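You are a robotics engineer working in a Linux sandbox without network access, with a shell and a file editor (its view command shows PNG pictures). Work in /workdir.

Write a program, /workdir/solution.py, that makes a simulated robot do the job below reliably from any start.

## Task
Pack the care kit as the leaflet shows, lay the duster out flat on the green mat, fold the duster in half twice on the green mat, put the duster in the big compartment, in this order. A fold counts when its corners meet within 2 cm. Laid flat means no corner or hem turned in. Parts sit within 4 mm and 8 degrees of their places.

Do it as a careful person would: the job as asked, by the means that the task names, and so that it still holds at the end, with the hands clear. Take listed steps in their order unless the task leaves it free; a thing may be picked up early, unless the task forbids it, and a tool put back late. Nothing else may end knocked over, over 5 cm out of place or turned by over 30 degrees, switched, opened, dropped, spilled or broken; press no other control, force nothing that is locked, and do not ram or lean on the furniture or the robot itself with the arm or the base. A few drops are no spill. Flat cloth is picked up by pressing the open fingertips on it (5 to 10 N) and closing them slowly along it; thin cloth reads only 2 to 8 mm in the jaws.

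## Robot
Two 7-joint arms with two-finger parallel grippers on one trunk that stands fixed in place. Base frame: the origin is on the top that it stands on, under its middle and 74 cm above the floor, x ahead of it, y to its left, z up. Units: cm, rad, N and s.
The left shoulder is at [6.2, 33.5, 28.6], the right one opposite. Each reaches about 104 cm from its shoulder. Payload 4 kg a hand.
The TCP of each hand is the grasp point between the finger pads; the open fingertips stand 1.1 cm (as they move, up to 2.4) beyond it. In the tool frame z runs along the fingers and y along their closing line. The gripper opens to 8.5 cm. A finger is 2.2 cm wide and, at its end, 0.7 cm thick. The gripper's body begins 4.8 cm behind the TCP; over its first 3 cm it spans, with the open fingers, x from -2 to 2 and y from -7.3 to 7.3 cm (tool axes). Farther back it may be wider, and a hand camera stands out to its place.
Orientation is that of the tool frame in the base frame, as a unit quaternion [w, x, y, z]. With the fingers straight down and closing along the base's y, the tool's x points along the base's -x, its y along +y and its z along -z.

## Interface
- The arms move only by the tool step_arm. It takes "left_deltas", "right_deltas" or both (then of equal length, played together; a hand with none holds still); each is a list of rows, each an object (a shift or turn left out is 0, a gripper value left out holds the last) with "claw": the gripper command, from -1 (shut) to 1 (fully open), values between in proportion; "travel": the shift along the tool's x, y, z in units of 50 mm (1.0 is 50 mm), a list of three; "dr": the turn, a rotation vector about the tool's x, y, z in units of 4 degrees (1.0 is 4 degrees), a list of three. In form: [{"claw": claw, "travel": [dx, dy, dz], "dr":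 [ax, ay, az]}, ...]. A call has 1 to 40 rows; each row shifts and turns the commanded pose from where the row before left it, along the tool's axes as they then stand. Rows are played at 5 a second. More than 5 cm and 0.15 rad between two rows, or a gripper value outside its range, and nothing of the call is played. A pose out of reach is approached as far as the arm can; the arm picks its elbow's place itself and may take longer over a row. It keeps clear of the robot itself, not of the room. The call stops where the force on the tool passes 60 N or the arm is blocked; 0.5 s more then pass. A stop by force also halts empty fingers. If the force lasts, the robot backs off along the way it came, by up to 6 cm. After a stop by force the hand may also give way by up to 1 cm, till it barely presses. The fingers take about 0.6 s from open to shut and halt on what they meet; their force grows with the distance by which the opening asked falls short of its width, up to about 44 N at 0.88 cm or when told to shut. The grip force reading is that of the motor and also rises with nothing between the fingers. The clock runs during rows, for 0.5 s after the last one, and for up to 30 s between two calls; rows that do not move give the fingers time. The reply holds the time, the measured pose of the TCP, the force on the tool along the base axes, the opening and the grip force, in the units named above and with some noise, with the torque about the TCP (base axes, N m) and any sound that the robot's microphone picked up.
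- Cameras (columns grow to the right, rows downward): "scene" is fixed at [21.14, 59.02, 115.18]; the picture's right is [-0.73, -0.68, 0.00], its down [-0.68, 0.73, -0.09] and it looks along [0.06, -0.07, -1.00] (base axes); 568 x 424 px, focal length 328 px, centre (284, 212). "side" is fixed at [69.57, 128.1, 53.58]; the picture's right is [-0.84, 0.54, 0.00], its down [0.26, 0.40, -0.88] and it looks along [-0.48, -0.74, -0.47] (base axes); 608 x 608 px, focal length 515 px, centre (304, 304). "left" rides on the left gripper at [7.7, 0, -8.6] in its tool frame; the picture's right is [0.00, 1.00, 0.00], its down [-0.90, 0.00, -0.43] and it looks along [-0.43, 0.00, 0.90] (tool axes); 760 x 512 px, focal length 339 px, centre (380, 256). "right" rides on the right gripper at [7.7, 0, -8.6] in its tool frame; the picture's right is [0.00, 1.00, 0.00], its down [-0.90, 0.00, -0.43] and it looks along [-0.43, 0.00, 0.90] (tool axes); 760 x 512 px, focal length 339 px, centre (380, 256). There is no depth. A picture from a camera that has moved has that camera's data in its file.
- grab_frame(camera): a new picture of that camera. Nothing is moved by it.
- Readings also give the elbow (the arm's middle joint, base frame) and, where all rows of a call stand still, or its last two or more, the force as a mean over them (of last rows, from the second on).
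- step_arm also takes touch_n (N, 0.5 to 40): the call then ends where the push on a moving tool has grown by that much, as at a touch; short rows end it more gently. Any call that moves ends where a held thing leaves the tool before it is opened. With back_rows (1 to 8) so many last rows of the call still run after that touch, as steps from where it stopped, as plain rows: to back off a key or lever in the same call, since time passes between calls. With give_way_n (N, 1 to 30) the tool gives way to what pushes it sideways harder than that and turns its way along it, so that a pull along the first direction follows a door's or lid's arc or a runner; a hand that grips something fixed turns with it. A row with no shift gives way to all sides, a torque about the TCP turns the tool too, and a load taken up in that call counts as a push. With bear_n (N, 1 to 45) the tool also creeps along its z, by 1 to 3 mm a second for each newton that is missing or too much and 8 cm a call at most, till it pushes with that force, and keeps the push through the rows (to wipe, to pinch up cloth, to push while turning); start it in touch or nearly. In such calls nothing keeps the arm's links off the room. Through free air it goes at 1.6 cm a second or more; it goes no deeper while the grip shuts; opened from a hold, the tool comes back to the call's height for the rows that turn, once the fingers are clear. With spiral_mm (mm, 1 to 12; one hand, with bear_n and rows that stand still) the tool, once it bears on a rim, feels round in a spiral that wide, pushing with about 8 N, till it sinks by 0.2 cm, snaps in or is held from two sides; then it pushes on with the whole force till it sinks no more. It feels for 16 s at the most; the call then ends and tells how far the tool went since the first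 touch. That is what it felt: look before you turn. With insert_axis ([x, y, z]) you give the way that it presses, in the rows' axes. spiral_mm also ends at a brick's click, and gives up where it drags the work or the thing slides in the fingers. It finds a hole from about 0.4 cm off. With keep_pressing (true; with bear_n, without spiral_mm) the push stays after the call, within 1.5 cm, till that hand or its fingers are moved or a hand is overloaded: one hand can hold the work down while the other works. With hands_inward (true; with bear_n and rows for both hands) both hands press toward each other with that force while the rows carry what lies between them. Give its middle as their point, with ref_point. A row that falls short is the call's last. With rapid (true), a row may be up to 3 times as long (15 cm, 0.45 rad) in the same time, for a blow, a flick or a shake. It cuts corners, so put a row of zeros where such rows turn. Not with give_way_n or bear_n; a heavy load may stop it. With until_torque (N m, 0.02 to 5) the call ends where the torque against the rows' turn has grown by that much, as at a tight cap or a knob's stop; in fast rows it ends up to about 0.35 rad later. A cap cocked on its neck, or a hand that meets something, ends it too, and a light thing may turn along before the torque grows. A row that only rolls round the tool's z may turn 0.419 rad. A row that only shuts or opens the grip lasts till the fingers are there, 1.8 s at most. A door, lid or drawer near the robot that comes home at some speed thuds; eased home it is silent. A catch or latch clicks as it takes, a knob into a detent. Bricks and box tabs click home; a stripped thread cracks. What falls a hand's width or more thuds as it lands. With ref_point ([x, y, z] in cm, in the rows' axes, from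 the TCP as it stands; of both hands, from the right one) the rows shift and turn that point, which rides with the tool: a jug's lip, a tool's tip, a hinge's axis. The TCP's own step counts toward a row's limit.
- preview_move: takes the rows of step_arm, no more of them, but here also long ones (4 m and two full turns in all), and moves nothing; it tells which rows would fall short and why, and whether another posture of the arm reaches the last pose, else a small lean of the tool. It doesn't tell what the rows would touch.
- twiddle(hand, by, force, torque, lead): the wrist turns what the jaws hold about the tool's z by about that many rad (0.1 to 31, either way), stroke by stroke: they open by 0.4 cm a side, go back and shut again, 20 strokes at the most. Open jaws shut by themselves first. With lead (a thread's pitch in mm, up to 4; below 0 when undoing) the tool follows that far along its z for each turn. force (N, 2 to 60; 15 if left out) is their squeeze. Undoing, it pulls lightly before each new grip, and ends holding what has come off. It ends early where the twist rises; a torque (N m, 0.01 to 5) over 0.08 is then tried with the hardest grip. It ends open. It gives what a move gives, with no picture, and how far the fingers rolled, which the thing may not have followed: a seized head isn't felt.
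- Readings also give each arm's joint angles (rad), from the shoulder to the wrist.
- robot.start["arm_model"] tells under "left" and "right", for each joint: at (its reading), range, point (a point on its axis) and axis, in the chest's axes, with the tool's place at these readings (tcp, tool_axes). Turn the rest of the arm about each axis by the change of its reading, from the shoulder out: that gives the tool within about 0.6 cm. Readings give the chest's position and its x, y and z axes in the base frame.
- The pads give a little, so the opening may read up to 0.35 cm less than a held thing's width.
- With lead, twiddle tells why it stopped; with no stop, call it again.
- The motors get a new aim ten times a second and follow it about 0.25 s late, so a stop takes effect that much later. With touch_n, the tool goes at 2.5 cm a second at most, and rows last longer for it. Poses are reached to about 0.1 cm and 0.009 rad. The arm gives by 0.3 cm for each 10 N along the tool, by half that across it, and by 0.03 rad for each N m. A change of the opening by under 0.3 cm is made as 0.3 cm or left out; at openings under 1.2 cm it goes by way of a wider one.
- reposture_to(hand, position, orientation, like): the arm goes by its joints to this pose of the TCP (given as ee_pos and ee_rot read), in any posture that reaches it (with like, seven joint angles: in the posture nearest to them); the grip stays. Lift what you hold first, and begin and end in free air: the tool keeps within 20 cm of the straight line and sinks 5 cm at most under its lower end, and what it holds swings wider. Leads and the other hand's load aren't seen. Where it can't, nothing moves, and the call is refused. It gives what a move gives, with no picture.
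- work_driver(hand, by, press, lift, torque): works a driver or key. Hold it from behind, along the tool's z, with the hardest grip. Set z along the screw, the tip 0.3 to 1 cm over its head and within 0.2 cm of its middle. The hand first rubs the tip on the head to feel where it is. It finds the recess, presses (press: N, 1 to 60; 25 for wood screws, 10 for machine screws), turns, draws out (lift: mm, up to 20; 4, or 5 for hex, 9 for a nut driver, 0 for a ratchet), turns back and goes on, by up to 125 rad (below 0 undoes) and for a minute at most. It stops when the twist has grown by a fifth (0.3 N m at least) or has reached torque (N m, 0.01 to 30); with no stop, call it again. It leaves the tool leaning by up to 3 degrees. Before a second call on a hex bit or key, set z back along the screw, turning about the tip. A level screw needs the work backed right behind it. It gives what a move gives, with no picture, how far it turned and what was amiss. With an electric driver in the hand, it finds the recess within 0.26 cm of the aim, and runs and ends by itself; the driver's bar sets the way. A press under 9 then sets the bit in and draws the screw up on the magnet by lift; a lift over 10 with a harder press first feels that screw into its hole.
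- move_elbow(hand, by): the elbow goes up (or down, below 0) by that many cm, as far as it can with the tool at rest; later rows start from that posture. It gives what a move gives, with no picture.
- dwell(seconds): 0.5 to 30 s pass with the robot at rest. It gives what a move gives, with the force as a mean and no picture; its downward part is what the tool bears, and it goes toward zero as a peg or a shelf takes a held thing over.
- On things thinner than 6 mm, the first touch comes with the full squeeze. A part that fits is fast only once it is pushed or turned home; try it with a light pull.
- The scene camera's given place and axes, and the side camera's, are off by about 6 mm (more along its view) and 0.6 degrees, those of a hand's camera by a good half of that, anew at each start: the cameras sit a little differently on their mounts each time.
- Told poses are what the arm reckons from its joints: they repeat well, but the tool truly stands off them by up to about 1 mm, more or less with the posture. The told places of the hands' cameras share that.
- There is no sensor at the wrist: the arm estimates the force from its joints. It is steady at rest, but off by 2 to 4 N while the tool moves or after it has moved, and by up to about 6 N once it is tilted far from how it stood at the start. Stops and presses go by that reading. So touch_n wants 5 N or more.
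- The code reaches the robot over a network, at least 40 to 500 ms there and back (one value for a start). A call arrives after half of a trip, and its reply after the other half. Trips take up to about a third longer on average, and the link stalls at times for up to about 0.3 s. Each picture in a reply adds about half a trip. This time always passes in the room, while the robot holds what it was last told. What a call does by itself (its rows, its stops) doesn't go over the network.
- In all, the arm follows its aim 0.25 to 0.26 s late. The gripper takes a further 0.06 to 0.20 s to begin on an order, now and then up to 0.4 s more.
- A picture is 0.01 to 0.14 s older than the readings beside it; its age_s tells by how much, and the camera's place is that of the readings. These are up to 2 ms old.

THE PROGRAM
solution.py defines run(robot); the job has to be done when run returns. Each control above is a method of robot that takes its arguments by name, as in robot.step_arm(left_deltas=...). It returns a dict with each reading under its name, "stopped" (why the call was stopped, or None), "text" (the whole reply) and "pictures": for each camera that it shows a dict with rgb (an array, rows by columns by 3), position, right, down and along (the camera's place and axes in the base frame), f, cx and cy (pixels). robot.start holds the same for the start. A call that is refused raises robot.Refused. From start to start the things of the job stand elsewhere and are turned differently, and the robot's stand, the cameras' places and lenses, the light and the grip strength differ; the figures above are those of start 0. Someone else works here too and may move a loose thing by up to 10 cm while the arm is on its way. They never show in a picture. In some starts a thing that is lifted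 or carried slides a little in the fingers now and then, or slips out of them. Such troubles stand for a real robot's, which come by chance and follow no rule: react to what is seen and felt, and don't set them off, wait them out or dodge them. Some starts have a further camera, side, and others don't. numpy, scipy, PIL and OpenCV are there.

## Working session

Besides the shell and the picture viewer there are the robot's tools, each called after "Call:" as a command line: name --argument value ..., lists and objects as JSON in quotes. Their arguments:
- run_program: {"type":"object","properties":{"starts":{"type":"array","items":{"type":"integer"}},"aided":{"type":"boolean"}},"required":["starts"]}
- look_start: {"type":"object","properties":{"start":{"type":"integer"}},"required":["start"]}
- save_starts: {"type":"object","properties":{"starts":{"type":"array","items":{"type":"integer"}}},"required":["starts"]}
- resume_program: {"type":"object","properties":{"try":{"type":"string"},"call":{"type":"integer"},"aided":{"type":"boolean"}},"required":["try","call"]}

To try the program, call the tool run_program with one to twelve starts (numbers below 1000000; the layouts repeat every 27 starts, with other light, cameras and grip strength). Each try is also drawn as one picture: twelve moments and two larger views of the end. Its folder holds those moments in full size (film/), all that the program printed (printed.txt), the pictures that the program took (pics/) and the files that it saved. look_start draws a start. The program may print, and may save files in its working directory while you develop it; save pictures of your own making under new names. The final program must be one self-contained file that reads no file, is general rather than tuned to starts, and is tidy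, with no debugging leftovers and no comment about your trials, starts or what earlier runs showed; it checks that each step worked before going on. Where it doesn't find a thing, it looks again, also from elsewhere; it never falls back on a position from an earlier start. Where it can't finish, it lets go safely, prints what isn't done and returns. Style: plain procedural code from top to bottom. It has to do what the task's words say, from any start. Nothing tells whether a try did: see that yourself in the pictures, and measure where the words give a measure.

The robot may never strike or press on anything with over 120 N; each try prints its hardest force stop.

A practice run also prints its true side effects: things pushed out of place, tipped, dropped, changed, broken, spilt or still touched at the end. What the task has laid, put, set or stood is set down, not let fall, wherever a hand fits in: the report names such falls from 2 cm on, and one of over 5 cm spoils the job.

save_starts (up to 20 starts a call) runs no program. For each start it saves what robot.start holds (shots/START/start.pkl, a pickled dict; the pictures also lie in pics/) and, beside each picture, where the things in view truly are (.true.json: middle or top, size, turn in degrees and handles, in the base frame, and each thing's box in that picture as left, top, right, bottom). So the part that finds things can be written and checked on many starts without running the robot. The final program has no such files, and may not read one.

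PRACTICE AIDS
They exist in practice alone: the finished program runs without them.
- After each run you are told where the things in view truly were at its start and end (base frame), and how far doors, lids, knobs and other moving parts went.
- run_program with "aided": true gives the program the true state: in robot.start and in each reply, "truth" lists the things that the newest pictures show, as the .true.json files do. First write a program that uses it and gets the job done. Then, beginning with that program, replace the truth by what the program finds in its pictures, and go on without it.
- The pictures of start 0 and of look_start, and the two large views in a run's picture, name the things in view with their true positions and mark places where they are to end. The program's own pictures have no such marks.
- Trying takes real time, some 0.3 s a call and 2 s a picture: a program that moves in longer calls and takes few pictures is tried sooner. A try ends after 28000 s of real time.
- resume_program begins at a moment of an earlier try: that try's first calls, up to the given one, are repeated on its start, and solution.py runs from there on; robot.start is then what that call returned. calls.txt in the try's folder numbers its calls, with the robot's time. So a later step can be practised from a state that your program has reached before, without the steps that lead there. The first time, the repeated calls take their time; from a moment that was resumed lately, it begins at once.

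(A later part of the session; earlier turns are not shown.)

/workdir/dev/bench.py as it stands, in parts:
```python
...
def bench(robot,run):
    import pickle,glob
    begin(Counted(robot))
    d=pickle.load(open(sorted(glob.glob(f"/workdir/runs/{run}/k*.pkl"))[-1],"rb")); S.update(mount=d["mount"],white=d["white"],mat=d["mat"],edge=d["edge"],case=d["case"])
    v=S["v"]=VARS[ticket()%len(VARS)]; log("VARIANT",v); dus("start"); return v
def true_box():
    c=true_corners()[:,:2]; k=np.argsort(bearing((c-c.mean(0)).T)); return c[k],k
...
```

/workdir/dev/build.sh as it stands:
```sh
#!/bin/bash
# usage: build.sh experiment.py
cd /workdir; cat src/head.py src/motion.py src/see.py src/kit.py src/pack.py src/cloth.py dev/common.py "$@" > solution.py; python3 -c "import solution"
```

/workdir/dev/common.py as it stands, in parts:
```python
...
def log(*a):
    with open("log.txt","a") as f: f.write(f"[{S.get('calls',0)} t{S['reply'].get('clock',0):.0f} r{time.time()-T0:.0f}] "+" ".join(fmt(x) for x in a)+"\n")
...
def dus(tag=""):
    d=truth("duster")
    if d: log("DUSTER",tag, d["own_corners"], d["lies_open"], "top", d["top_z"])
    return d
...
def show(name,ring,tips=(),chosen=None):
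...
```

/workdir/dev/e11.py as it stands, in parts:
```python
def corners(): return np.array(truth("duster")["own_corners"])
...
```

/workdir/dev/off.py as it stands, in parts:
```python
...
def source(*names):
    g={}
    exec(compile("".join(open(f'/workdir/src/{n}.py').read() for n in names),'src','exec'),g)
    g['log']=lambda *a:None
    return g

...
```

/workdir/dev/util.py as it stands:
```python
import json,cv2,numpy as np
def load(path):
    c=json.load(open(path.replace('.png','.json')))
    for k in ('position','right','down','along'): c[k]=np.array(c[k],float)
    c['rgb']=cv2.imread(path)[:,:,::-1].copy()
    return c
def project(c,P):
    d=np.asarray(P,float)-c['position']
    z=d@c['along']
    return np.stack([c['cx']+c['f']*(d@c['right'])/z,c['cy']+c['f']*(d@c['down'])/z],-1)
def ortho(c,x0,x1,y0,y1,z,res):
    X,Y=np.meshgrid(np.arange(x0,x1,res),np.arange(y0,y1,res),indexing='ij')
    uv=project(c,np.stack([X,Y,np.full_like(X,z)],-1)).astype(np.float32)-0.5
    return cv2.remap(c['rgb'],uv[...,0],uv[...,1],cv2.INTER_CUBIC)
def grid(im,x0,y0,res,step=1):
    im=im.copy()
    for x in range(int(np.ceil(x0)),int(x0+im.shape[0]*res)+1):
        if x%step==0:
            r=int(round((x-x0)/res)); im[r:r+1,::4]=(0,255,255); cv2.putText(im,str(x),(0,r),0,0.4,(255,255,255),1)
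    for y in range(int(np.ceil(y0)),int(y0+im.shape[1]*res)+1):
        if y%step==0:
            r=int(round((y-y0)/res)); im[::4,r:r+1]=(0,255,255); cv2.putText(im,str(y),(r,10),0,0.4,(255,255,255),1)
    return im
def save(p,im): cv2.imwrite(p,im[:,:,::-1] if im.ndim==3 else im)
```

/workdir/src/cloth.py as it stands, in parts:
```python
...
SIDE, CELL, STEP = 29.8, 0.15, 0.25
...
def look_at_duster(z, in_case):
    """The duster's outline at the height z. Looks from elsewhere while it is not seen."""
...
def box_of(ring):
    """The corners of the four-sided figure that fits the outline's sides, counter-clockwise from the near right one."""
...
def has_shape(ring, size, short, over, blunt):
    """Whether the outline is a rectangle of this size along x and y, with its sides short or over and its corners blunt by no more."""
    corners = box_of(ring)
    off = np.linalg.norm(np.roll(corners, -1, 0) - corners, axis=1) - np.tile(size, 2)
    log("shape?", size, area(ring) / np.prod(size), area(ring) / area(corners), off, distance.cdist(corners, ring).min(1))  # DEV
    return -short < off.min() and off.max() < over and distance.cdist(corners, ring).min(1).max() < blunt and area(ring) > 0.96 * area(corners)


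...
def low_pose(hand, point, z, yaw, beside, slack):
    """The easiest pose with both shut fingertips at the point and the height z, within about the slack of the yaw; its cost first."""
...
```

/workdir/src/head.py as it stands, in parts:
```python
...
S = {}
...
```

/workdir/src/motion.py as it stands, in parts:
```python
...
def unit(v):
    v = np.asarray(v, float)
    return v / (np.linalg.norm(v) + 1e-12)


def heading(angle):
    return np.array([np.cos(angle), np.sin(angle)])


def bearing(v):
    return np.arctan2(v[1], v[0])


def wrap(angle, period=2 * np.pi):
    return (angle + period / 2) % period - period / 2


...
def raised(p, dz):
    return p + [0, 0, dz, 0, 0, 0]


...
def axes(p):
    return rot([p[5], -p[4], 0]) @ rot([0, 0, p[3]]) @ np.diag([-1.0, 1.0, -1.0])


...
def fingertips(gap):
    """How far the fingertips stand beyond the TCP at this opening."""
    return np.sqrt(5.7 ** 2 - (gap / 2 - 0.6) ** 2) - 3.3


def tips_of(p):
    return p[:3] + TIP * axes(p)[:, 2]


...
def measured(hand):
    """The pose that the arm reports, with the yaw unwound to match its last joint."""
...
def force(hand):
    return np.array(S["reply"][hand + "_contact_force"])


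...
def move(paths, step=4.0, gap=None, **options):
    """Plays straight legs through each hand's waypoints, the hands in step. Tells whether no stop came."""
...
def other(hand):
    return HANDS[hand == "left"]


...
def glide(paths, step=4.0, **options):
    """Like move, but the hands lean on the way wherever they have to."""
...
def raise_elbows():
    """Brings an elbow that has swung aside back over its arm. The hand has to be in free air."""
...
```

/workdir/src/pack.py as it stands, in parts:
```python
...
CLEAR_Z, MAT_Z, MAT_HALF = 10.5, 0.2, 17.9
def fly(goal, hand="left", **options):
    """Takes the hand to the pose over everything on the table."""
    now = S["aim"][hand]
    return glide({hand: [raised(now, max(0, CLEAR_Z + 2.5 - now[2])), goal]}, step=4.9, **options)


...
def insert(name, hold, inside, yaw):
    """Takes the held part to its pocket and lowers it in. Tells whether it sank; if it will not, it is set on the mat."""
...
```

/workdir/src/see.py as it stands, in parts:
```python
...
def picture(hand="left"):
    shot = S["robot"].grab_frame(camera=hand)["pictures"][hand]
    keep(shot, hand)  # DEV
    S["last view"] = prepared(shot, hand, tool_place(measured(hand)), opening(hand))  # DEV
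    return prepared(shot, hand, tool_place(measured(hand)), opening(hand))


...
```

```bash
cd /workdir; cat dev/bench.py dev/e17.py dev/e18.py dev/v17.py dev/v14.py dev/top.py dev/mont.py; ls runs/035_start23 runs/035_start23/pics | tr '\n' ' '; grep -h "DUSTER\|HOLD" runs/035_start23/log.txt | cut -c1-200
```

```text
import os
def ticket():
    for k in range(999):
        try: os.mkdir(f"/tmp/bench/{k}"); return k
        except FileExistsError: pass
def bench(robot,run):
    import pickle,glob
    begin(Counted(robot))
    d=pickle.load(open(sorted(glob.glob(f"/workdir/runs/{run}/k*.pkl"))[-1],"rb")); S.update(mount=d["mount"],white=d["white"],mat=d["mat"],edge=d["edge"],case=d["case"])
    v=S["v"]=VARS[ticket()%len(VARS)]; log("VARIANT",v); dus("start"); return v
def true_box():
    c=true_corners()[:,:2]; k=np.argsort(bearing((c-c.mean(0)).T)); return c[k],k
def tipped(point,z,yaw,lean):
    p=pose((0,0),0,yaw,lean); p[:3]=np.r_[point,z]-tips_of(p); return p
def err(tag,pairs):
    c=true_corners(); log("ERR",tag,[np.r_[(c[a]-c[b])[:2],c[a][2],c[b][2]] for a,b in pairs],"open",truth("duster")["lies_open"],"top",truth("duster")["top_z"])
VARS=[dict(m=5,d=3.2,yc=38,sweep=3.5),dict(m=0,d=5.8,yc=41,sweep=6),dict(m=7,d=3.6,yc=36,sweep=0)]
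def run(robot):
    v=bench(robot,"016_start23"); C=box_of(look_at_duster(0.4,False)); log("box",C); d=v["d"]; u=unit(C[2]-C[1]); w=across(u)
    ways={"right":w,"left":w} if v["m"] else {"right":unit(w+u),"left":unit(w-u)}
    at={"right":C[1]+v["m"]*u,"left":C[2]-v["m"]*u}
    poses={h:upright_at(at[h]+d*ways[h],MAT_Z,bearing(-ways[h])-np.pi/2) for h in HANDS}; poses=both_eased(poses)
    if len(pinch(poses,d+1.4,ways))<2: log("MISS"); return
    span=np.linalg.norm(span_now()); sign={"left":1,"right":-1}; yaw={h:-np.pi/2-(0 if v["m"] else sign[h]*np.pi/4) for h in HANDS}; edge=S["edge"]
    glide({h:[upright_at((36,v["yc"]+sign[h]*span/2),z,poses[h][3]+t*(yaw[h]-poses[h][3])) for t,z in ((0.2,12),(0.6,24),(1,33))] for h in HANDS})
    move({h: [shifted(S["aim"][h], (0, sign[h] * 2))] for h in HANDS}, step=0.4, touch_n=5); log("span",span,span_now()); snap("side"); dus("hanging")
    span=np.linalg.norm(span_now())-0.9; x=11.5+d*ways["left"]@w
    glide({h:[upright_at((a,v["yc"]+sign[h]*span/2),z,yaw[h]) for a,z in ((edge+2,33),(edge+1,22),(edge-9,10),(22,3),(x,0.6))] for h in HANDS},step=3); dus("laid"); snap("side")
    grip(HANDS,1.6 if v["sweep"] else 3); dus("open")
    if v["sweep"]: glide({h:[shifted(S["aim"][h],v["sweep"]*ways[h]*(1,-1))] for h in HANDS},step=1)
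    glide({h:[raised(S["aim"][h],9)] for h in HANDS},step=3); dus("swept")
    ring=look_at_duster(0.4,False); show("flat",ring); has_shape(ring,(SIDE,SIDE),1,1,1)
VARS=[dict(first=1,back=13,z=0.6,gap=3.8,c=1.7),dict(first=0,back=0,z=0.6,gap=3.8,c=1.7),dict(first=0,back=13,z=0.5,gap=3.0,c=1.2)]
def run(robot):
    v=bench(robot,"016_start23"); sign={"left":1,"right":-1}; out={h:unit([-1,sign[h]]) for h in HANDS}; yaw={h:-np.pi/2-sign[h]*np.pi/4 for h in HANDS}; edge=S["edge"]
    if v["first"]:
        C=box_of(look_at_duster(0.4,False)); d=3.4; u=unit(C[2]-C[1]); w=across(u)
        ways={"right":unit(w+u),"left":unit(w-u)}; at={"right":C[1],"left":C[2]}
        poses=both_eased({h:upright_at(at[h]+d*ways[h],MAT_Z,bearing(-ways[h])-np.pi/2) for h in HANDS})
        if len(pinch(poses,d+1.4,ways))<2: log("MISS"); return
        span=np.linalg.norm(span_now())
        glide({h:[upright_at((36,41+sign[h]*span/2),z,poses[h][3]+t*(yaw[h]-poses[h][3])) for t,z in ((0.2,12),(0.6,24),(1,33))] for h in HANDS})
        move({h: [shifted(S["aim"][h], (0, sign[h] * 2))] for h in HANDS}, step=0.4, touch_n=5); span=np.linalg.norm(span_now())-0.9
        last={h:low_pose(h,np.array([14.5,41+sign[h]*span/2]),0.45,yaw[h],raised(S["aim"][other(h)],99),0.1)[1] for h in HANDS}
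        glide({h:[upright_at((a,41+sign[h]*span/2),z,yaw[h]) for a,z in ((edge+2,33),(edge+1,22),(edge-9,10),(22,3))]+[last[h]] for h in HANDS},step=3); dus("laid"); log("span: call",S["calls"],S["aim"])
    p={h:shifted(S["aim"][h],v["c"]*out[h]) for h in HANDS}
    move({h:np.linspace(S["aim"][h],p[h],5)[1:] for h in HANDS},gap=np.linspace(0,v["gap"],5)[1:]); move({h:[p[h]]*2 for h in HANDS}); dus("open"); picture("left"); picture("right")
    if v["back"]:
        move({h:[p[h]]*6 for h in HANDS},gap=[2.5,1.5,0.7,0,0,0]); rel("pinched again"); dus("regrasp")
        q={h:upright_at(tips_of(p[h])[:2]+(v["back"],0),v["z"],p[h][3]) for h in HANDS}
        glide({h:arch(p[h],q[h],5) for h in HANDS},step=2); dus("over"); log("span force",force("left"),force("right")); picture("left"); snap("side")
        glide({h:arch(q[h],raised(shifted(p[h],(-0.5,0)),0.8),5) for h in HANDS},step=2); dus("back"); rel("pinched still")
        grip(HANDS,4); dus("open")
    glide({h:[raised(S["aim"][h],9)] for h in HANDS},step=3); dus("swept")
    ring=look_at_duster(0.4,False); show("flat",ring); has_shape(ring,(SIDE,SIDE),1,1,1); dus("end")
import sys; sys.path.insert(0,'/workdir/dev')
import off,cv2,numpy as np,glob,os,pickle
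G=off.source('head','motion','see'); rows=[]
for r in sys.argv[1:]:
    d=glob.glob(f'/workdir/runs/{r}_*')[0]+'/'
    os.system(f'grep -hE "VARIANT|ERR|MISS|pinched|span|shape|DUSTER|stroked" {d}log.txt | cut -d"]" -f2- | cut -c1-200 | sed "s/\\.\\([0-9]\\)0\\b/.\\1/g"')
    K=sorted(glob.glob(d+'k*.pkl')); v,_=off.kept(G,K[-2])
    T=[np.clip(np.nan_to_num(G['from_above'](v,v['img'],np.array([7,20]),(38,42),0.4,0.11),nan=.3)*200,0,255).astype(np.uint8)[:,:,::-1]]
    P=[pickle.load(open(k,'rb')) for k in K]
    T+=[cv2.resize(cv2.imdecode(p['png'],1)[170:400,240:520,::-1],(420,345)) for p in P if p['tool'][2,3]<15][:3]
    rows.append(np.hstack((T+[np.zeros((345,420,3),np.uint8)]*3)[:4]))
cv2.imwrite('/tmp/a.png',np.vstack(rows))
import cv2,numpy as np,glob,sys,os
rows=[]
for r in sys.argv[1:]:
    d=glob.glob(f'/workdir/runs/{r}_*')[0]+'/'
    os.system(f'grep -hE "VARIANT|ERR|MISS|SHORT|pinched|box|DUSTER" {d}log.txt | cut -d"]" -f2- | cut -c1-250 | sed "s/\\.\\([0-9]\\)0\\b/.\\1/g"')
    K=sorted(glob.glob(d+'k*.pkl')); import pickle
    T=[cv2.imdecode(pickle.load(open(k,'rb'))['png'],1)[:,:,::-1] for k in K]
    T=[cv2.resize(T[0],(480,323)),cv2.resize(T[min(1,len(T)-1)][120:350,200:542],(480,323)),cv2.resize(T[-1][0:380,100:660],(480,323))]+[cv2.resize(cv2.imread(f)[230:440,130:442],(480,323)) for f in sorted(glob.glob(d+'pics/*side.png'))[-1:]]
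    rows.append(np.hstack((T+[T[0]*0])[:4]))
cv2.imwrite('/tmp/a.png',np.vstack(rows))
"""top.py out.png x0 y0 sx sy cell cols k-files...: rectified crops"""
import sys; sys.path.insert(0,'/workdir/dev')
import off,numpy as np,cv2
G=off.source('head','motion','see')
out=sys.argv[1]; x0,y0,sx,sy,c=map(float,sys.argv[2:7]); cols=int(sys.argv[7]); T=[]
for f in sys.argv[8:]:
    v,d=off.kept(G,f)
    im=np.clip(np.nan_to_num(G['from_above'](v,v['img'],np.array([x0,y0]),(sx,sy),0.6,c),nan=.3)*215,0,255).astype(np.uint8)[:,:,::-1].copy()
    t=d['truth'].get('duster')
    if t:
        for i,p in enumerate(t['own_corners']):
            q=G['on_plane'](v,G['project'](v,np.array(p)),0.6); u=(int((q[1]-y0)/c),int((q[0]-x0)/c)); cv2.circle(im,u,2,(255,0,0),-1); cv2.putText(im,str(i),(u[0]+3,u[1]),0,0.35,(255,255,255),1)
    cv2.putText(im,f.split('_start')[1][:-4],(3,12),0,0.45,(0,255,255),1); T.append(im)
while len(T)%cols: T.append(0*T[0])
cv2.imwrite(out,np.vstack([np.hstack(T[i:i+cols]) for i in range(0,len(T),cols)]))
import sys,cv2,numpy as np
# usage: mont.py out cols width files...
out,cols,w=sys.argv[1],int(sys.argv[2]),int(sys.argv[3])
ims=[]
for f in sys.argv[4:]:
    i=cv2.imread(f); s=w/i.shape[1]
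    i=cv2.resize(i,None,fx=s,fy=s,interpolation=cv2.INTER_AREA if s<1 else cv2.INTER_CUBIC)
    lab='/'.join([f.split('/')[-3] if f.count('/')>2 else '',f.split('/')[-1]])
    cv2.putText(i,lab,(4,14),cv2.FONT_HERSHEY_SIMPLEX,0.45,(0,0,0),3);cv2.putText(i,lab,(4,14),cv2.FONT_HERSHEY_SIMPLEX,0.45,(0,255,255),1)
    ims.append(i)
h=max(i.shape[0] for i in ims)
ims=[cv2.copyMakeBorder(i,0,h-i.shape[0],0,max(0,w-i.shape[1]),cv2.BORDER_CONSTANT)[:,:w] for i in ims]
while len(ims)%cols: ims.append(np.zeros_like(ims[0]))
cv2.imwrite(out,np.vstack([np.hstack(ims[r:r+cols]) for r in range(0,len(ims),cols)]))
runs/035_start23: calls.txt film film.png k001.pkl k002.pkl k003.pkl k004.pkl k005.pkl k006.pkl k007.pkl log.txt pics printed.txt solution.py states.pkl trace.pkl v01.png  runs/035_start23/pics: 088_left.json 088_left.png 091_left.json 091_left.png 094_left.json 094_left.png 109_left.json 109_left.png 110_right.json 110_right.png 114_left.json 114_left.png 115_side.json 115_side.png 122_left.json 122_left.png 125_left.json 125_left.png [0 t157 r1] DUSTER start [[40.60 55.60 1.20] [12.70 54.10 1.30] [11.40 26.50 0.80] [40.60 26.10 0.30]] 0.99 top 1.30
[11 t186 r49] HOLD lifted {left: [0.19 [1.19 24.81]], right: [0.19 [0.17 25.08]]}
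[14 t197 r101] DUSTER laid [[14.90 54.40 1.60] [41.20 56.30 0.10] [42.20 26.90 0.10] [14.10 28.40 1.10]] 0.97 top 2.20
[16 t200 r108] DUSTER open [[13.90 55.40 0.70] [41.20 56.30 0.10] [42.20 26.90 0.10] [13.90 27.90 1.20]] 0.98 top 1.60
[19 t212 r145] HOLD pinched again {left: [0.00 [0.71 27.87]], right: [0.13 [0.14 28.44]]}
[19 t212 r145] DUSTER regrasp [[13.10 55.60 0.30] [41.20 56.30 0.10] [42.10 27.00 0.10] [13.10 27.10 1.10]] 1.00 top 1.30
[20 t216 r162] DUSTER over [[12.70 52.30 0.30] [41.20 56.30 0.10] [42.10 27.00 0.10] [26.00 27.10 0.70]] 0.83 top 2.70
[23 t220 r185] DUSTER back [[12.30 53.20 0.30] [41.20 56.00 0.10] [41.60 26.60 0.30] [12.60 27.10 1.90]] 0.96 top 2.90
[23 t220 r185] HOLD pinched still {left: [0.00 [2.06 27.82]], right: [0.08 [0.10 26.09]]}
[24 t222 r189] DUSTER open [[12.30 53.20 0.30] [41.20 56.00 0.10] [41.60 26.60 0.30] [12.20 26.80 1.20]] 0.96 top 2.90
[25 t223 r191] DUSTER swept [[12.30 53.20 0.30] [41.20 56.00 0.10] [41.60 26.60 0.30] [12.20 26.80 1.20]] 0.96 top 2.90
[31 t236 r209] DUSTER end [[12.30 53.20 0.30] [41.20 56.00 0.10] [41.60 26.60 0.30] [12.20 26.80 1.20]] 0.96 top 2.90
```

```bash
cd /workdir; python3 -c "
import cv2,numpy as np,glob
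a=cv2.imread('runs/035_start23/pics/109_left.png'); b=cv2.imread('runs/035_start23/pics/110_right.png'); c=cv2.imread('runs/035_start23/pics/114_left.png')
d=cv2.imread('start0/pics/000_right.png')
cv2.imwrite('/tmp/a.png',np.vstack([np.hstack([a,b]),np.hstack([c,d])]))"
```

```text
(no output)
```

View /tmp/a.png

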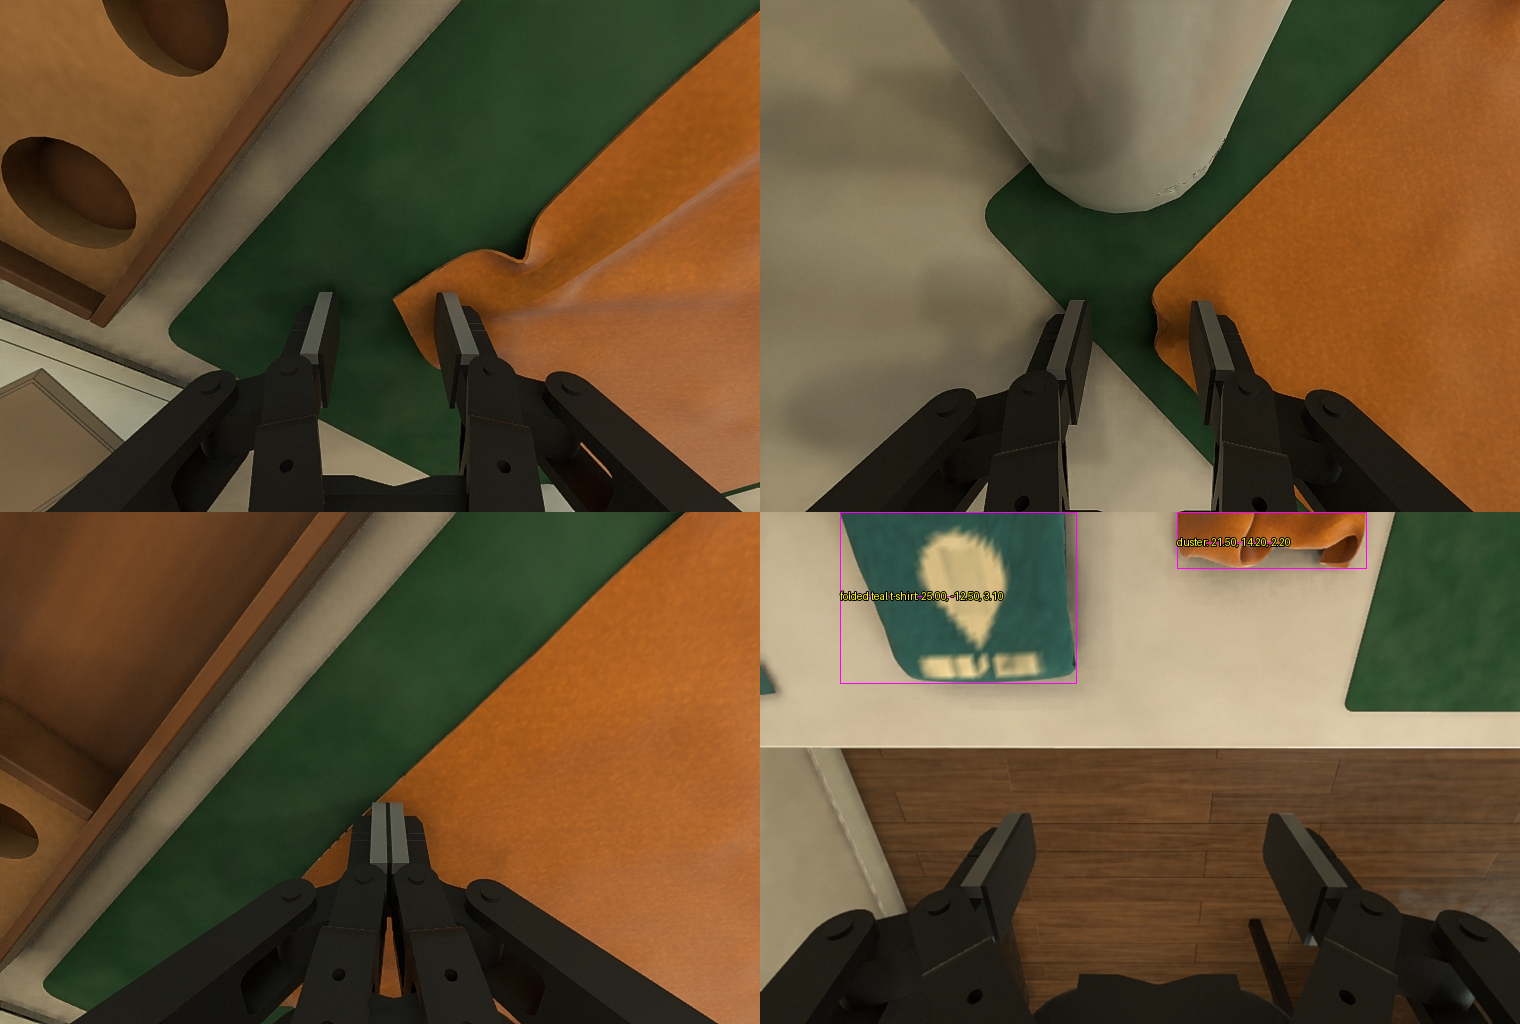

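```bash
cd /workdir; cat dev/off.py dev/flats.py; cat > dev/flaps.py <<'E'
"""flaps.py RUN: flap length / angle of each corner in near-flat states (order NR FR FL NL)"""
import sys; sys.path.insert(0,'/workdir/dev')
import off,pickle,glob,numpy as np
G=off.source('head','motion','see','kit','pack','cloth')
def states(d):
    f=open(d+'/states.pkl','rb')
    while 1:
        try: yield pickle.load(f)
        except EOFError: return
def flaps(s):
    C=G['box_of'](s['ring']); T=np.array(s['truth']['own_corners']); out=[]
    for c in C:
        t=T[np.argmin(np.linalg.norm(T[:,:2]-c,axis=1))]; w=G['unit'](C.mean(0)-c); sh=max(0,(t[:2]-c)@w); z=max(0,t[2]-0.3)
        phi=2*np.arctan2(sh,z); L=(sh*sh+z*z)/(2*sh) if sh>0.15 else z
        out.append((sh,t[2],L,np.degrees(phi),np.linalg.norm(s['ring']-c,axis=1).min()))
    return out
if __name__=='__main__':
  for d in sorted(glob.glob(f'/workdir/runs/{sys.argv[1]}_*')):
    prev=None
    for s in states(d):
        if s['truth']['lies_open']>0.945 and s['ring'] is not None:
            print(d[-7:],s['n'],'%-9s'%prev,s['truth']['lies_open'],' | '.join('s%.1f z%.1f L%.1f %3d° b%.1f'%f for f in flaps(s)))
        prev=s['name']
E
python3 dev/flaps.py 031
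```

```text
"""offline helpers: exec the src files into one namespace"""
import sys,glob,json,pickle
sys.path.insert(0,'/workdir/dev')
import util
def source(*names):
    g={}
    exec(compile("".join(open(f'/workdir/src/{n}.py').read() for n in names),'src','exec'),g)
    g['log']=lambda *a:None
    return g

import re,numpy as np,cv2
def old_view(G,path,gap=8.5):
    s=util.load(path); R=np.column_stack([s['right'],s['down'],s['along']])
    Rt=R@np.array([[0,-.9026,-.4305],[1,0,0],[0,-.4305,.9026]]).T
    T=np.eye(4); T[:3,:3]=Rt; T[:3,3]=s['position']-Rt@[7.7,0,-8.6]
    return G['prepared'](s,'left',T,gap)
def run_mount(d):
    v=[float(x) for x in re.findall(r'-?\d+\.\d+',[l for l in open(d+'/log.txt') if 'CASE' in l][0].split('CASE')[1])]
    return np.r_[v[3:6],np.radians(v[6:9])]
def kept(G,path):
    d=pickle.load(open(path,'rb')); d['rgb']=cv2.imdecode(d['png'],1)
    G['S'].update(mount=d['mount'],white=d['white'],case=d['case'],parts=d['parts'],mat=d['mat'],edge=d['edge'])
    return G['prepared'](d,d['hand'],d['tool'],d['gap']),d
def rgb8(v,scale=1):
    im=np.clip(np.nan_to_num(v['img'],nan=.6)*190,0,255).astype(np.uint8)
    return cv2.resize(im,None,fx=scale,fy=scale,interpolation=cv2.INTER_CUBIC)
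"""flats.py RUN lo: the near-flat states, both overview views combined, at a larger scale"""
import sys; sys.path.insert(0,'/workdir/dev')
import off,numpy as np,cv2,glob,pickle
G=off.source('head','motion','see'); T=[]
for d in sorted(glob.glob(f'/workdir/runs/{sys.argv[1]}_*')):
    S=[]; f=open(d+'/states.pkl','rb')
    while True:
        try: S.append(pickle.load(f))
        except EOFError: break
    for s in [s for s in S if s['truth']['lies_open']>=float(sys.argv[2])][:int(sys.argv[3])]:
        v,_=off.kept(G,d+'/k%03d.pkl'%(s['k']-1)); c=.11; o=np.array([7,22.5+min(0,_['mat'][1]-43)])
        im=np.clip(np.nan_to_num(G['from_above'](v,v['img'],o,(37,37),0.4,c),nan=.3)*200,0,255).astype(np.uint8)[:,:,::-1].copy()
        for p in s['truth']['own_corners']:
            u=(int((p[1]-o[1])/c),int((p[0]-o[0])/c)); cv2.circle(im,u,2,(255,0,0),-1); cv2.putText(im,'%.1f'%p[2],(u[0]+(12 if u[0]<150 else -42),u[1]+(25 if u[1]<150 else -15)),0,0.45,(255,255,255),1)
        cv2.putText(im,d.split('start')[1]+' r%d %.2f'%(s['n'],s['truth']['lies_open']),(110,170),0,0.55,(0,255,255),1); T.append(im)
while len(T)%6: T.append(0*T[0])
cv2.imwrite('/tmp/a.png',np.vstack([np.hstack(T[i:i+6]) for i in range(0,len(T),6)]))
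start28 4 hem flip  0.95 s0.0 z1.1 L0.8   0° b0.1 | s0.1 z0.1 L0.0 180° b0.6 | s0.5 z0.3 L0.3 180° b0.8 | s3.4 z1.8 L2.0 131° b3.2
start28 6 pair flip 0.96 s2.0 z1.7 L1.5 109° b1.0 | s0.0 z-0.2 L0.0   0° b0.3 | s0.2 z-2.8 L0.1 180° b0.2 | s0.1 z0.6 L0.3  43° b0.2
start28 8 hem       1.0 s0.6 z1.6 L1.7  51° b0.6 | s0.1 z0.1 L0.0 180° b0.7 | s1.5 z1.1 L1.0 125° b1.2 | s0.3 z0.3 L0.2 180° b0.6
start28 9 hem flip  0.99 s0.0 z0.3 L0.0   0° b0.2 | s0.4 z0.8 L0.5  76° b0.7 | s1.4 z0.1 L0.7 180° b1.4 | s0.9 z1.2 L0.9  89° b0.8
start28 10 hem flip  0.99 s1.5 z0.3 L0.8 180° b1.7 | s1.1 z1.3 L1.0  97° b1.6 | s1.5 z0.1 L0.7 180° b1.3 | s0.9 z1.3 L1.0  82° b0.8
start29 6 hem flip  0.97 s0.1 z0.5 L0.2  71° b1.9 | s0.0 z0.1 L0.0   0° b0.5 | s0.0 z0.8 L0.5   0° b0.2 | s7.4 z0.4 L3.7 178° b4.0
start29 7 hem flip  0.99 s2.5 z1.9 L1.8 115° b1.6 | s0.1 z0.1 L0.0 180° b0.8 | s0.0 z-0.4 L0.0   0° b0.6 | s0.0 z0.9 L0.6   6° b0.4
start29 12 hem flip  0.98 s0.3 z1.0 L0.9  52° b0.2 | s1.8 z2.1 L1.8  91° b2.1 | s0.0 z-0.3 L0.0   0° b1.0 | s1.5 z2.2 L2.0  74° b1.1
start30 7 hem flip  0.98 s0.2 z1.0 L1.2  37° b0.3 | s0.3 z0.3 L0.1 180° b0.5 | s0.5 z0.3 L0.2 180° b0.8 | s3.1 z1.4 L1.7 140° b1.7
start30 8 hem flip  1.0 s2.4 z1.8 L1.7 116° b1.1 | s0.5 z0.3 L0.2 180° b0.7 | s0.8 z0.3 L0.4 180° b0.9 | s1.7 z2.0 L1.7  89° b1.5
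start30 9 hem flip  0.98 s2.3 z2.3 L2.0  97° b1.1 | s0.4 z0.3 L0.2 180° b0.8 | s0.2 z0.3 L0.1 180° b0.8 | s1.6 z2.1 L1.8  83° b1.0
start30 10 hem flip  1.0 s2.9 z1.3 L1.6 142° b1.6 | s0.2 z0.1 L0.1 180° b0.7 | s0.3 z0.3 L0.2 180° b0.6 | s0.8 z1.4 L1.1  74° b0.8
start30 11 hem flip  1.0 s1.3 z2.3 L2.2  66° b0.3 | s0.5 z0.1 L0.2 180° b1.3 | s0.6 z0.4 L0.3 162° b1.0 | s2.2 z2.0 L1.7 103° b1.3
start31 6 hem flip  0.98 s0.3 z1.3 L1.9  30° b0.4 | s2.0 z0.3 L1.0 180° b1.8 | s0.4 z0.3 L0.2 180° b0.8 | s1.1 z0.6 L0.6 150° b1.2
start31 7 pair flip 0.99 s0.0 z0.1 L0.0   0° b0.3 | s0.5 z0.8 L0.5  86° b0.9 | s0.5 z1.1 L0.9  59° b0.5 | s3.0 z1.8 L1.9 126° b1.6
start31 8 hem flip  0.99 s1.5 z0.9 L0.9 136° b1.7 | s0.0 z0.9 L0.6   0° b0.4 | s1.2 z0.3 L0.6 180° b1.2 | s0.4 z0.3 L0.2 180° b0.6
start31 9 pair flip 0.98 s0.0 z0.1 L0.0 180° b0.7 | s1.9 z1.7 L1.5 106° b2.1 | s0.5 z0.9 L0.6  75° b0.5 | s2.6 z1.4 L1.5 134° b1.4
start32 6 hem flip  0.98 s0.6 z1.9 L2.3  43° b0.3 | s0.8 z0.3 L0.4 180° b1.1 | s0.3 z0.3 L0.1 180° b0.5 | s2.2 z1.4 L1.4 127° b1.3
start32 7 hem flip  0.99 s2.2 z1.6 L1.5 119° b1.0 | s0.2 z0.1 L0.1 180° b0.7 | s0.3 z0.3 L0.1 180° b0.5 | s0.1 z1.2 L0.9  13° b0.1
start33 6 hem flip  0.95 s0.0 z0.7 L0.4   0° b0.1 | s0.0 z0.8 L0.5   0° b0.6 | s0.7 z1.7 L1.8  51° b0.8 | s1.3 z1.5 L1.2  96° b0.9
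start33 7 hem flip  0.99 s1.6 z0.4 L0.8 172° b1.5 | s0.3 z0.3 L0.2 180° b0.6 | s0.7 z0.3 L0.3 180° b1.0 | s0.1 z0.3 L0.0 180° b0.1
start33 8 hem flip  0.98 s1.2 z2.0 L1.8  69° b0.8 | s1.0 z1.4 L1.1  86° b1.4 | s0.3 z0.6 L0.3  91° b0.4 | s2.4 z1.4 L1.4 130° b1.2
start33 11 hem flip  0.99 s2.5 z1.8 L1.7 117° b1.2 | s0.3 z1.5 L2.7  26° b0.6 | s0.5 z0.8 L0.5  91° b0.7 | s1.0 z1.0 L0.8 111° b0.9
start34 4 hem flip  0.95 s0.0 z1.5 L1.2   0° b0.3 | s1.1 z1.4 L1.1  91° b1.1 | s2.2 z2.3 L2.0  96° b1.9 | s1.8 z1.3 L1.2 120° b1.1
start34 5 hem flip  0.98 s0.0 z1.0 L0.7   0° b0.3 | s0.3 z0.3 L0.2 180° b0.6 | s0.7 z0.3 L0.3 180° b0.7 | s1.6 z0.9 L0.9 138° b1.4
start34 6 hem flip  1.0 s0.5 z1.3 L1.3  49° b0.3 | s0.0 z0.4 L0.1   0° b0.2 | s1.5 z1.6 L1.3  97° b1.4 | s1.8 z1.8 L1.5 101° b1.3
start34 7 hem flip  1.0 s1.9 z1.6 L1.4 112° b1.8 | s0.3 z0.1 L0.2 180° b0.9 | s1.0 z0.3 L0.5 180° b1.1 | s0.2 z0.3 L0.1 180° b0.2
start35 6 hem flip  0.99 s4.9 z1.9 L2.7 144° b2.9 | s0.0 z0.1 L0.0   0° b0.5 | s0.5 z1.2 L1.0  59° b0.8 | s0.0 z0.6 L0.3   0° b0.2
start35 7 hem flip  0.97 s4.9 z1.9 L2.7 144° b2.8 | s0.2 z0.1 L0.1 180° b0.8 | s1.9 z1.2 L1.2 129° b2.2 | s0.0 z0.5 L0.2   0° b0.2
start35 10 hem flip  1.0 s1.1 z0.3 L0.5 180° b1.3 | s0.0 z0.3 L0.0 180° b0.5 | s1.0 z1.0 L0.7 108° b1.0 | s0.0 z0.5 L0.2   0° b0.0
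start35 11 hem flip  0.98 s1.2 z0.4 L0.6 170° b1.2 | s0.9 z0.8 L0.6 119° b1.1 | s1.8 z1.0 L1.0 136° b1.9 | s0.0 z0.5 L0.2   0° b0.1
start37 4 hem flip  0.97 s0.0 z0.5 L0.2   0° b0.1 | s0.1 z0.1 L0.0 180° b0.8 | s1.1 z1.5 L1.2  82° b1.3 | s2.6 z1.8 L1.7 120° b2.0
start37 5 hem flip  0.97 s2.0 z2.8 L2.6  76° b1.2 | s0.1 z0.1 L0.0 180° b0.6 | s0.6 z0.3 L0.3 180° b1.1 | s2.8 z1.6 L1.7 129° b1.4
start37 6 hem flip  0.99 s4.3 z2.0 L2.5 136° b2.1 | s0.4 z0.3 L0.2 180° b0.7 | s0.5 z0.3 L0.2 180° b0.7 | s0.2 z1.7 L4.2  19° b0.2
start37 9 pair flip 0.99 s3.6 z1.5 L2.0 143° b1.8 | s0.2 z0.6 L0.3  78° b0.6 | s0.8 z0.1 L0.4 180° b1.2 | s0.6 z1.2 L1.0  63° b0.7
start37 10 pair flip 0.99 s0.0 z0.1 L0.0   0° b0.1 | s0.7 z0.1 L0.3 180° b1.4 | s0.4 z0.1 L0.2 180° b0.8 | s3.3 z1.4 L1.8 143° b1.9
start38 5 hem flip  0.99 s0.7 z1.4 L1.2  68° b1.0 | s0.6 z1.3 L1.1  64° b1.1 | s0.4 z0.3 L0.2 180° b0.8 | s0.2 z1.4 L2.6  24° b0.3
```

```bash
cd /workdir; python3 - <<'E'
import sys; sys.path.insert(0,'dev')
from flaps import states
for r in ('37','30','35'):
    print(r,[(s['n'],s['call']) for s in states('runs/031_start'+r)])
E
head -3 runs/031_start37/calls.txt; grep -n "ROUND" runs/031_start37/log.txt | head -8; grep -h "calls\|^\[1[0-1][0-9] " runs/031_start37/log.txt | grep -v " move " | cut -c1-140 | head -30
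```

```text
37 [(1, 18), (2, 34), (3, 50), (4, 66), (5, 83), (6, 99), (7, 117), (8, 132), (9, 148), (10, 163), (11, 182), (12, 197)]
30 [(1, 17), (2, 28), (3, 39), (4, 55), (5, 71), (6, 86), (7, 102), (8, 118), (9, 134), (10, 151), (11, 167), (12, 182)]
35 [(1, 17), (2, 34), (3, 50), (4, 67), (5, 80), (6, 96), (7, 109), (8, 128), (9, 143), (10, 159), (11, 172)]
1 3.2 s step_arm
2 5.5 s step_arm
3 5.6 s grab_frame
17:[18 t35 r34] ROUND 1 one
39:[34 t67 r104] ROUND 2 pair
67:[50 t111 r186] ROUND 3 hem flip
97:[66 t155 r257] ROUND 4 hem flip
127:[83 t201 r353] ROUND 5 hem flip
156:[99 t242 r467] ROUND 6 hem flip
182:[117 t285 r600] ROUND 7 pair
210:[132 t324 r702] ROUND 8 pair flip
[102 t253 r479] set {left: [0.90 0.90 1.60], right: [-1.10 0.40 -1.50]}
[103 t256 r491] pinched {left: [0.23 6.90 0.19], right: [0.21 8.30 0.14]}
[104 t257 r499] HOLD lifted {left: [0.23 [0.39 25.59]], right: [0.17 [2.49 23.36]]}
[105 t261 r520] SHORT {left: [[36.63 42.39 36.32 -2.41 -0.16 -0.06] [36.62 42.34 36.30 -2.41 -0.16 -0.06] [-0.09 0.14 0.26 1.54 -0.04 1.63 -
[110 t275 r582] DUSTER trailed [[21.20 25.10 0.20] [29.00 44.60 1.10] [36.90 32.90 0.30] [35.40 16.70 0.40]] 0.49 top 3.60
[117 t285 r600] SEEN 0 0 open 0.51 top 3.40 dist [21.65 17.53 16.50 14.70 29.31 16.27] z [0.20 1.10 0.30 0.50] mid [7.94 -13.02] [[21.20 25.
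[117 t285 r600] shape? [29.80 29.80] 0.47 0.98 [-6.44 3.43 -21.96 -3.70] [1.85 1.71 1.05 1.21]
[117 t285 r600] pair [[21.84 20.13] [30.58 47.41]] 1.62 False 1.00
[117 t285 r600] pair [[37.12 13.66] [30.58 47.41]] 1.42 False 1.00
[117 t285 r600] pair [[37.12 13.66] [26.09 45.39]] 0.90 False 0.85
[117 t285 r600] pair [[30.58 47.41] [18.33 24.88]] 0.88 False 1.00
[117 t285 r600] ROUND 7 pair
```

```bash
cd /workdir; cat > dev/e19.py <<'E'
VARS=[dict(l0=0.06,l1=0.05,D=6,g=7),dict(l0=0.35,l1=0.03,D=6,g=7)]
def iron(corners,ways,v):
    paths={}; gaps=np.r_[0,0,np.linspace(0,v["g"],8),v["g"],v["g"]]; leans=np.interp(gaps,[0,3.5,v["g"]],[v["l0"],v["l0"],v["l1"]])
    for h in corners:
        way=ways[h]; point=corners[h]+v["D"]*way
        p=min([low_pose(h,point,MAT_Z+0.2,yaw,raised(S["aim"][other(h)],99),0.15) for yaw in wrap(bearing(way)-np.pi/2,np.pi)+np.arange(-2,2)*np.pi],key=lambda a:a[0])[1]
        tips=tips_of(p); closing=heading(p[3]+np.pi/2); sg=np.sign(closing@way); paths[h]=[]
        for g,l in zip(gaps,leans):
            q=p.copy(); q[4:]-=l*sg*closing; R=axes(q); q[:3]=tips-fingertips(g)*R[:,2]-g/2*R[:,1]*np.sign(R[:2,1]@way); q[2]+=0.7*np.sin(l); paths[h].append(q)
    for h in sorted(paths): fly(raised(paths[h][0],10),h,gap=0)
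    raise_elbows()
    move({h:[raised(p[0],2.5),raised(p[0],1),raised(p[0],0.2)] for h,p in paths.items()})
    move(paths,gap=gaps,bear_n=4); log("span",{h:(force(h),measured(h)-S["aim"][h]) for h in paths}); dus("ironed")
    for h in paths: picture(h)
    glide({h:[raised(S["aim"][h],9)] for h in paths},step=3); dus("lifted")
def run(robot):
    v=bench(robot,"031_start37"); C=true_box()[0]
    ring=look_at_duster(0.4,False); C=box_of(ring); show("before",ring); has_shape(ring,(SIDE,SIDE),1,1,1); m=C.mean(0)
    iron({"right":C[0],"left":C[3]},{"right":unit(m-C[0]),"left":unit(m-C[3])},v)
    ring=look_at_duster(0.4,False); show("flat",ring); has_shape(ring,(SIDE,SIDE),1,1,1); dus("end")
E
rm -rf /tmp/bench/*; dev/build.sh dev/bench.py dev/e19.py
```

```text
(no output)
```

Call:
resume_program --try "031_start37" --call 83 --aided true

```text
start 37: the program ran to its end; ended at 236 s after 17 calls; force stops 0; side effects: none; picture: runs/036_start37/film.png
truly, at the start (base frame, cm): string wax stick middle [12.9, 86.5, 3.2], turned -92.0 degrees; cleaner bottle middle [39.5, 96.8, 4.3], turned 110.0 degrees; lemon oil bottle middle [19.2, 94.9, 3.8], turned -176.0 degrees; pick tin middle [13.5, 93.7, 1.5], turned 80.0 degrees; steel slide middle [25.5, 90.2, 2.8], turned -110.0 degrees; fret eraser middle [19.2, 86.5, 1.4], turned -8.0 degrees; string winder middle [34.9, 88.8, 1.1], turned -12.0 degrees; duster middle [31.1, 11.2, 2.1], its own corners [[24.4, 4.8, 0.9], [27.1, 12.9, 0.1], [30.2, 21.0, 0.1], [34.7, 2.0, 0.1]], 20% lying open; green mat top [22.7, 43.0, 0.2], turned 90.0 degrees; big compartment top [30.2, 72.5, 0.6], turned 90.0 degrees; leaflet middle [-9.9, 74.4, 13.3], turned 96.0 degrees; folded teal t-shirt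 middle [25.0, -12.5, 3.1], turned 91.0 degrees; folded teal t-shirt middle [24.7, -12.9, 1.0], turned 89.0 degrees; care case middle [23.7, 72.5, 1.3], turned 90.0 degrees
truly, at the end (base frame, cm): string wax stick middle [12.9, 86.5, 3.2], turned -92.0 degrees; cleaner bottle middle [39.5, 96.8, 4.3], turned 110.0 degrees; lemon oil bottle middle [19.2, 94.9, 3.8], turned -176.0 degrees; pick tin middle [13.5, 93.7, 1.5], turned 80.0 degrees; steel slide middle [25.5, 90.2, 2.8], turned -110.0 degrees; fret eraser middle [19.2, 86.5, 1.4], turned -8.0 degrees; string winder middle [34.9, 88.8, 1.1], turned -12.0 degrees; duster middle [24.3, 39.5, 0.4], its own corners [[9.5, 26.8, 2.4], [11.9, 53.4, 2.2], [39.5, 52.9, 0.3], [37.6, 24.2, 0.1]], 98% lying open; green mat top [22.7, 43.0, 0.2], turned 90.0 degrees; big compartment top [30.2, 72.5, 0.6], turned 90.0 degrees; folded teal t-shirt middle [25.0, -12.5, 3.1], turned 91.0 degrees; folded teal t-shirt middle [24.7, -12.9, 1.0], turned 89.0 degrees
```

Call:
resume_program --try "031_start37" --call 83 --aided true

```text
start 37: the program ran to its end; ended at 245 s after 18 calls; force stops 0; side effects: none; picture: runs/037_start37/film.png
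truly, at the start (base frame, cm): string wax stick middle [12.9, 86.5, 3.2], turned -92.0 degrees; cleaner bottle middle [39.5, 96.8, 4.3], turned 110.0 degrees; lemon oil bottle middle [19.2, 94.9, 3.8], turned -176.0 degrees; pick tin middle [13.5, 93.7, 1.5], turned 80.0 degrees; steel slide middle [25.5, 90.2, 2.8], turned -110.0 degrees; fret eraser middle [19.2, 86.5, 1.4], turned -8.0 degrees; string winder middle [34.9, 88.8, 1.1], turned -12.0 degrees; duster middle [31.1, 11.2, 2.1], its own corners [[24.4, 4.8, 0.9], [27.1, 12.9, 0.1], [30.2, 21.0, 0.1], [34.7, 2.0, 0.1]], 20% lying open; green mat top [22.7, 43.0, 0.2], turned 90.0 degrees; big compartment top [30.2, 72.5, 0.6], turned 90.0 degrees; leaflet middle [-9.9, 74.4, 13.3], turned 96.0 degrees; folded teal t-shirt middle [25.0, -12.5, 3.1], turned 91.0 degrees; folded teal t-shirt middle [24.7, -12.9, 1.0], turned 89.0 degrees; care case middle [23.7, 72.5, 1.3], turned 90.0 degrees
truly, at the end (base frame, cm): string wax stick middle [12.9, 86.5, 3.2], turned -92.0 degrees; cleaner bottle middle [39.5, 96.8, 4.3], turned 110.0 degrees; lemon oil bottle middle [19.2, 94.9, 3.8], turned -176.0 degrees; pick tin middle [13.5, 93.7, 1.5], turned 80.0 degrees; steel slide middle [25.5, 90.2, 2.8], turned -110.0 degrees; fret eraser middle [19.2, 86.5, 1.4], turned -8.0 degrees; string winder middle [34.9, 88.8, 1.1], turned -12.0 degrees; duster middle [24.2, 39.6, 0.4], its own corners [[9.6, 26.8, 2.5], [12.6, 53.4, 2.2], [39.5, 52.9, 0.3], [37.6, 24.2, 0.1]], 98% lying open; green mat top [22.7, 43.0, 0.2], turned 90.0 degrees; big compartment top [30.2, 72.5, 0.6], turned 90.0 degrees; folded teal t-shirt middle [25.0, -12.5, 3.1], turned 91.0 degrees; folded teal t-shirt middle [24.7, -12.9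, 1.0], turned 89.0 degrees
```

```bash
cd /workdir; python3 dev/v17.py 036 037; python3 dev/flaps.py 036; python3 dev/flaps.py 037
```

```text
 VARIANT {l0: 0.06, l1: 0.05, D: 6, g: 7}
 DUSTER start [[10.5 27.4 2.8] [12.8 53.2 1.6] [39.5 52.9 0.3] [37.6 24.2 0.1]] 0.97 top 2.8
 shape? [29.8 29.8] 0.94 0.99 [-1.45 -0.53 -0.65 -0.28] [1.27 0.54 1.08 1.44]
 span {right: [[2.4 -1.9 4.1] [-0.04 0.17 -0.29 -0.0 0.01 0.0]], left: [[2.0 0.3 3.1] [-0.01 -0.04 -0.2 -0.0 0.01 -0.0]]}
 DUSTER ironed [[9.6 26.8 2.3] [12.0 53.4 2.2] [39.5 52.9 0.3] [37.6 24.2 0.1]] 0.98 top 2.3
 DUSTER lifted [[9.5 26.8 2.4] [11.9 53.4 2.2] [39.5 52.9 0.3] [37.6 24.2 0.1]] 0.98 top 2.4
 shape? [29.8 29.8] 0.94 0.99 [-1.26 -0.42 -0.6 -0.6] [0.61 0.64 1.1 1.29]
 DUSTER end [[9.5 26.8 2.4] [11.9 53.4 2.2] [39.5 52.9 0.3] [37.6 24.2 0.1]] 0.98 top 2.4
 VARIANT {l0: 0.35, l1: 0.03, D: 6, g: 7}
 DUSTER start [[10.5 27.4 2.8] [12.8 53.2 1.6] [39.5 52.9 0.3] [37.6 24.2 0.1]] 0.97 top 2.8
 shape? [29.8 29.8] 0.94 0.99 [-1.39 -0.53 -0.78 -0.24] [1.35 0.59 1.03 1.38]
 span {right: [[0.4 -1.0 2.7] [-0.4 -0.15 -0.25 0.0 0.0 0.0]], left: [[-1.2 0.9 3.6] [-0.15 0.08 -0.21 -0.0 0.0 -0.0]]}
 DUSTER ironed [[9.5 26.8 2.4] [12.7 53.4 2.2] [39.5 52.9 0.3] [37.6 24.2 0.1]] 0.98 top 2.4
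 DUSTER lifted [[9.6 26.8 2.5] [12.6 53.4 2.2] [39.5 52.9 0.3] [37.6 24.2 0.1]] 0.98 top 2.5
 shape? [29.8 29.8] 0.95 0.98 [-1.32 -0.36 -0.24 -0.46] [0.77 0.57 1.11 1.98]
 DUSTER end [[9.6 26.8 2.5] [12.6 53.4 2.2] [39.5 52.9 0.3] [37.6 24.2 0.1]] 0.98 top 2.5
start37 1 None      0.97 s2.0 z2.8 L2.6  77° b1.3 | s0.1 z0.1 L0.0 180° b0.5 | s0.6 z0.3 L0.3 180° b1.1 | s2.7 z1.6 L1.7 129° b1.4
start37 2 before    0.98 s0.7 z2.4 L3.4  38° b0.6 | s0.2 z0.1 L0.1 180° b0.6 | s0.7 z0.3 L0.3 180° b1.1 | s2.0 z2.2 L1.9  92° b1.3
start37 1 None      0.97 s2.0 z2.8 L2.6  77° b1.3 | s0.2 z0.1 L0.1 180° b0.6 | s0.6 z0.3 L0.3 180° b1.0 | s2.7 z1.6 L1.7 128° b1.4
start37 2 before    0.98 s1.0 z2.5 L3.0  48° b0.8 | s0.1 z0.1 L0.0 180° b0.6 | s0.7 z0.3 L0.3 180° b1.1 | s2.7 z2.2 L2.0 109° b2.0
```

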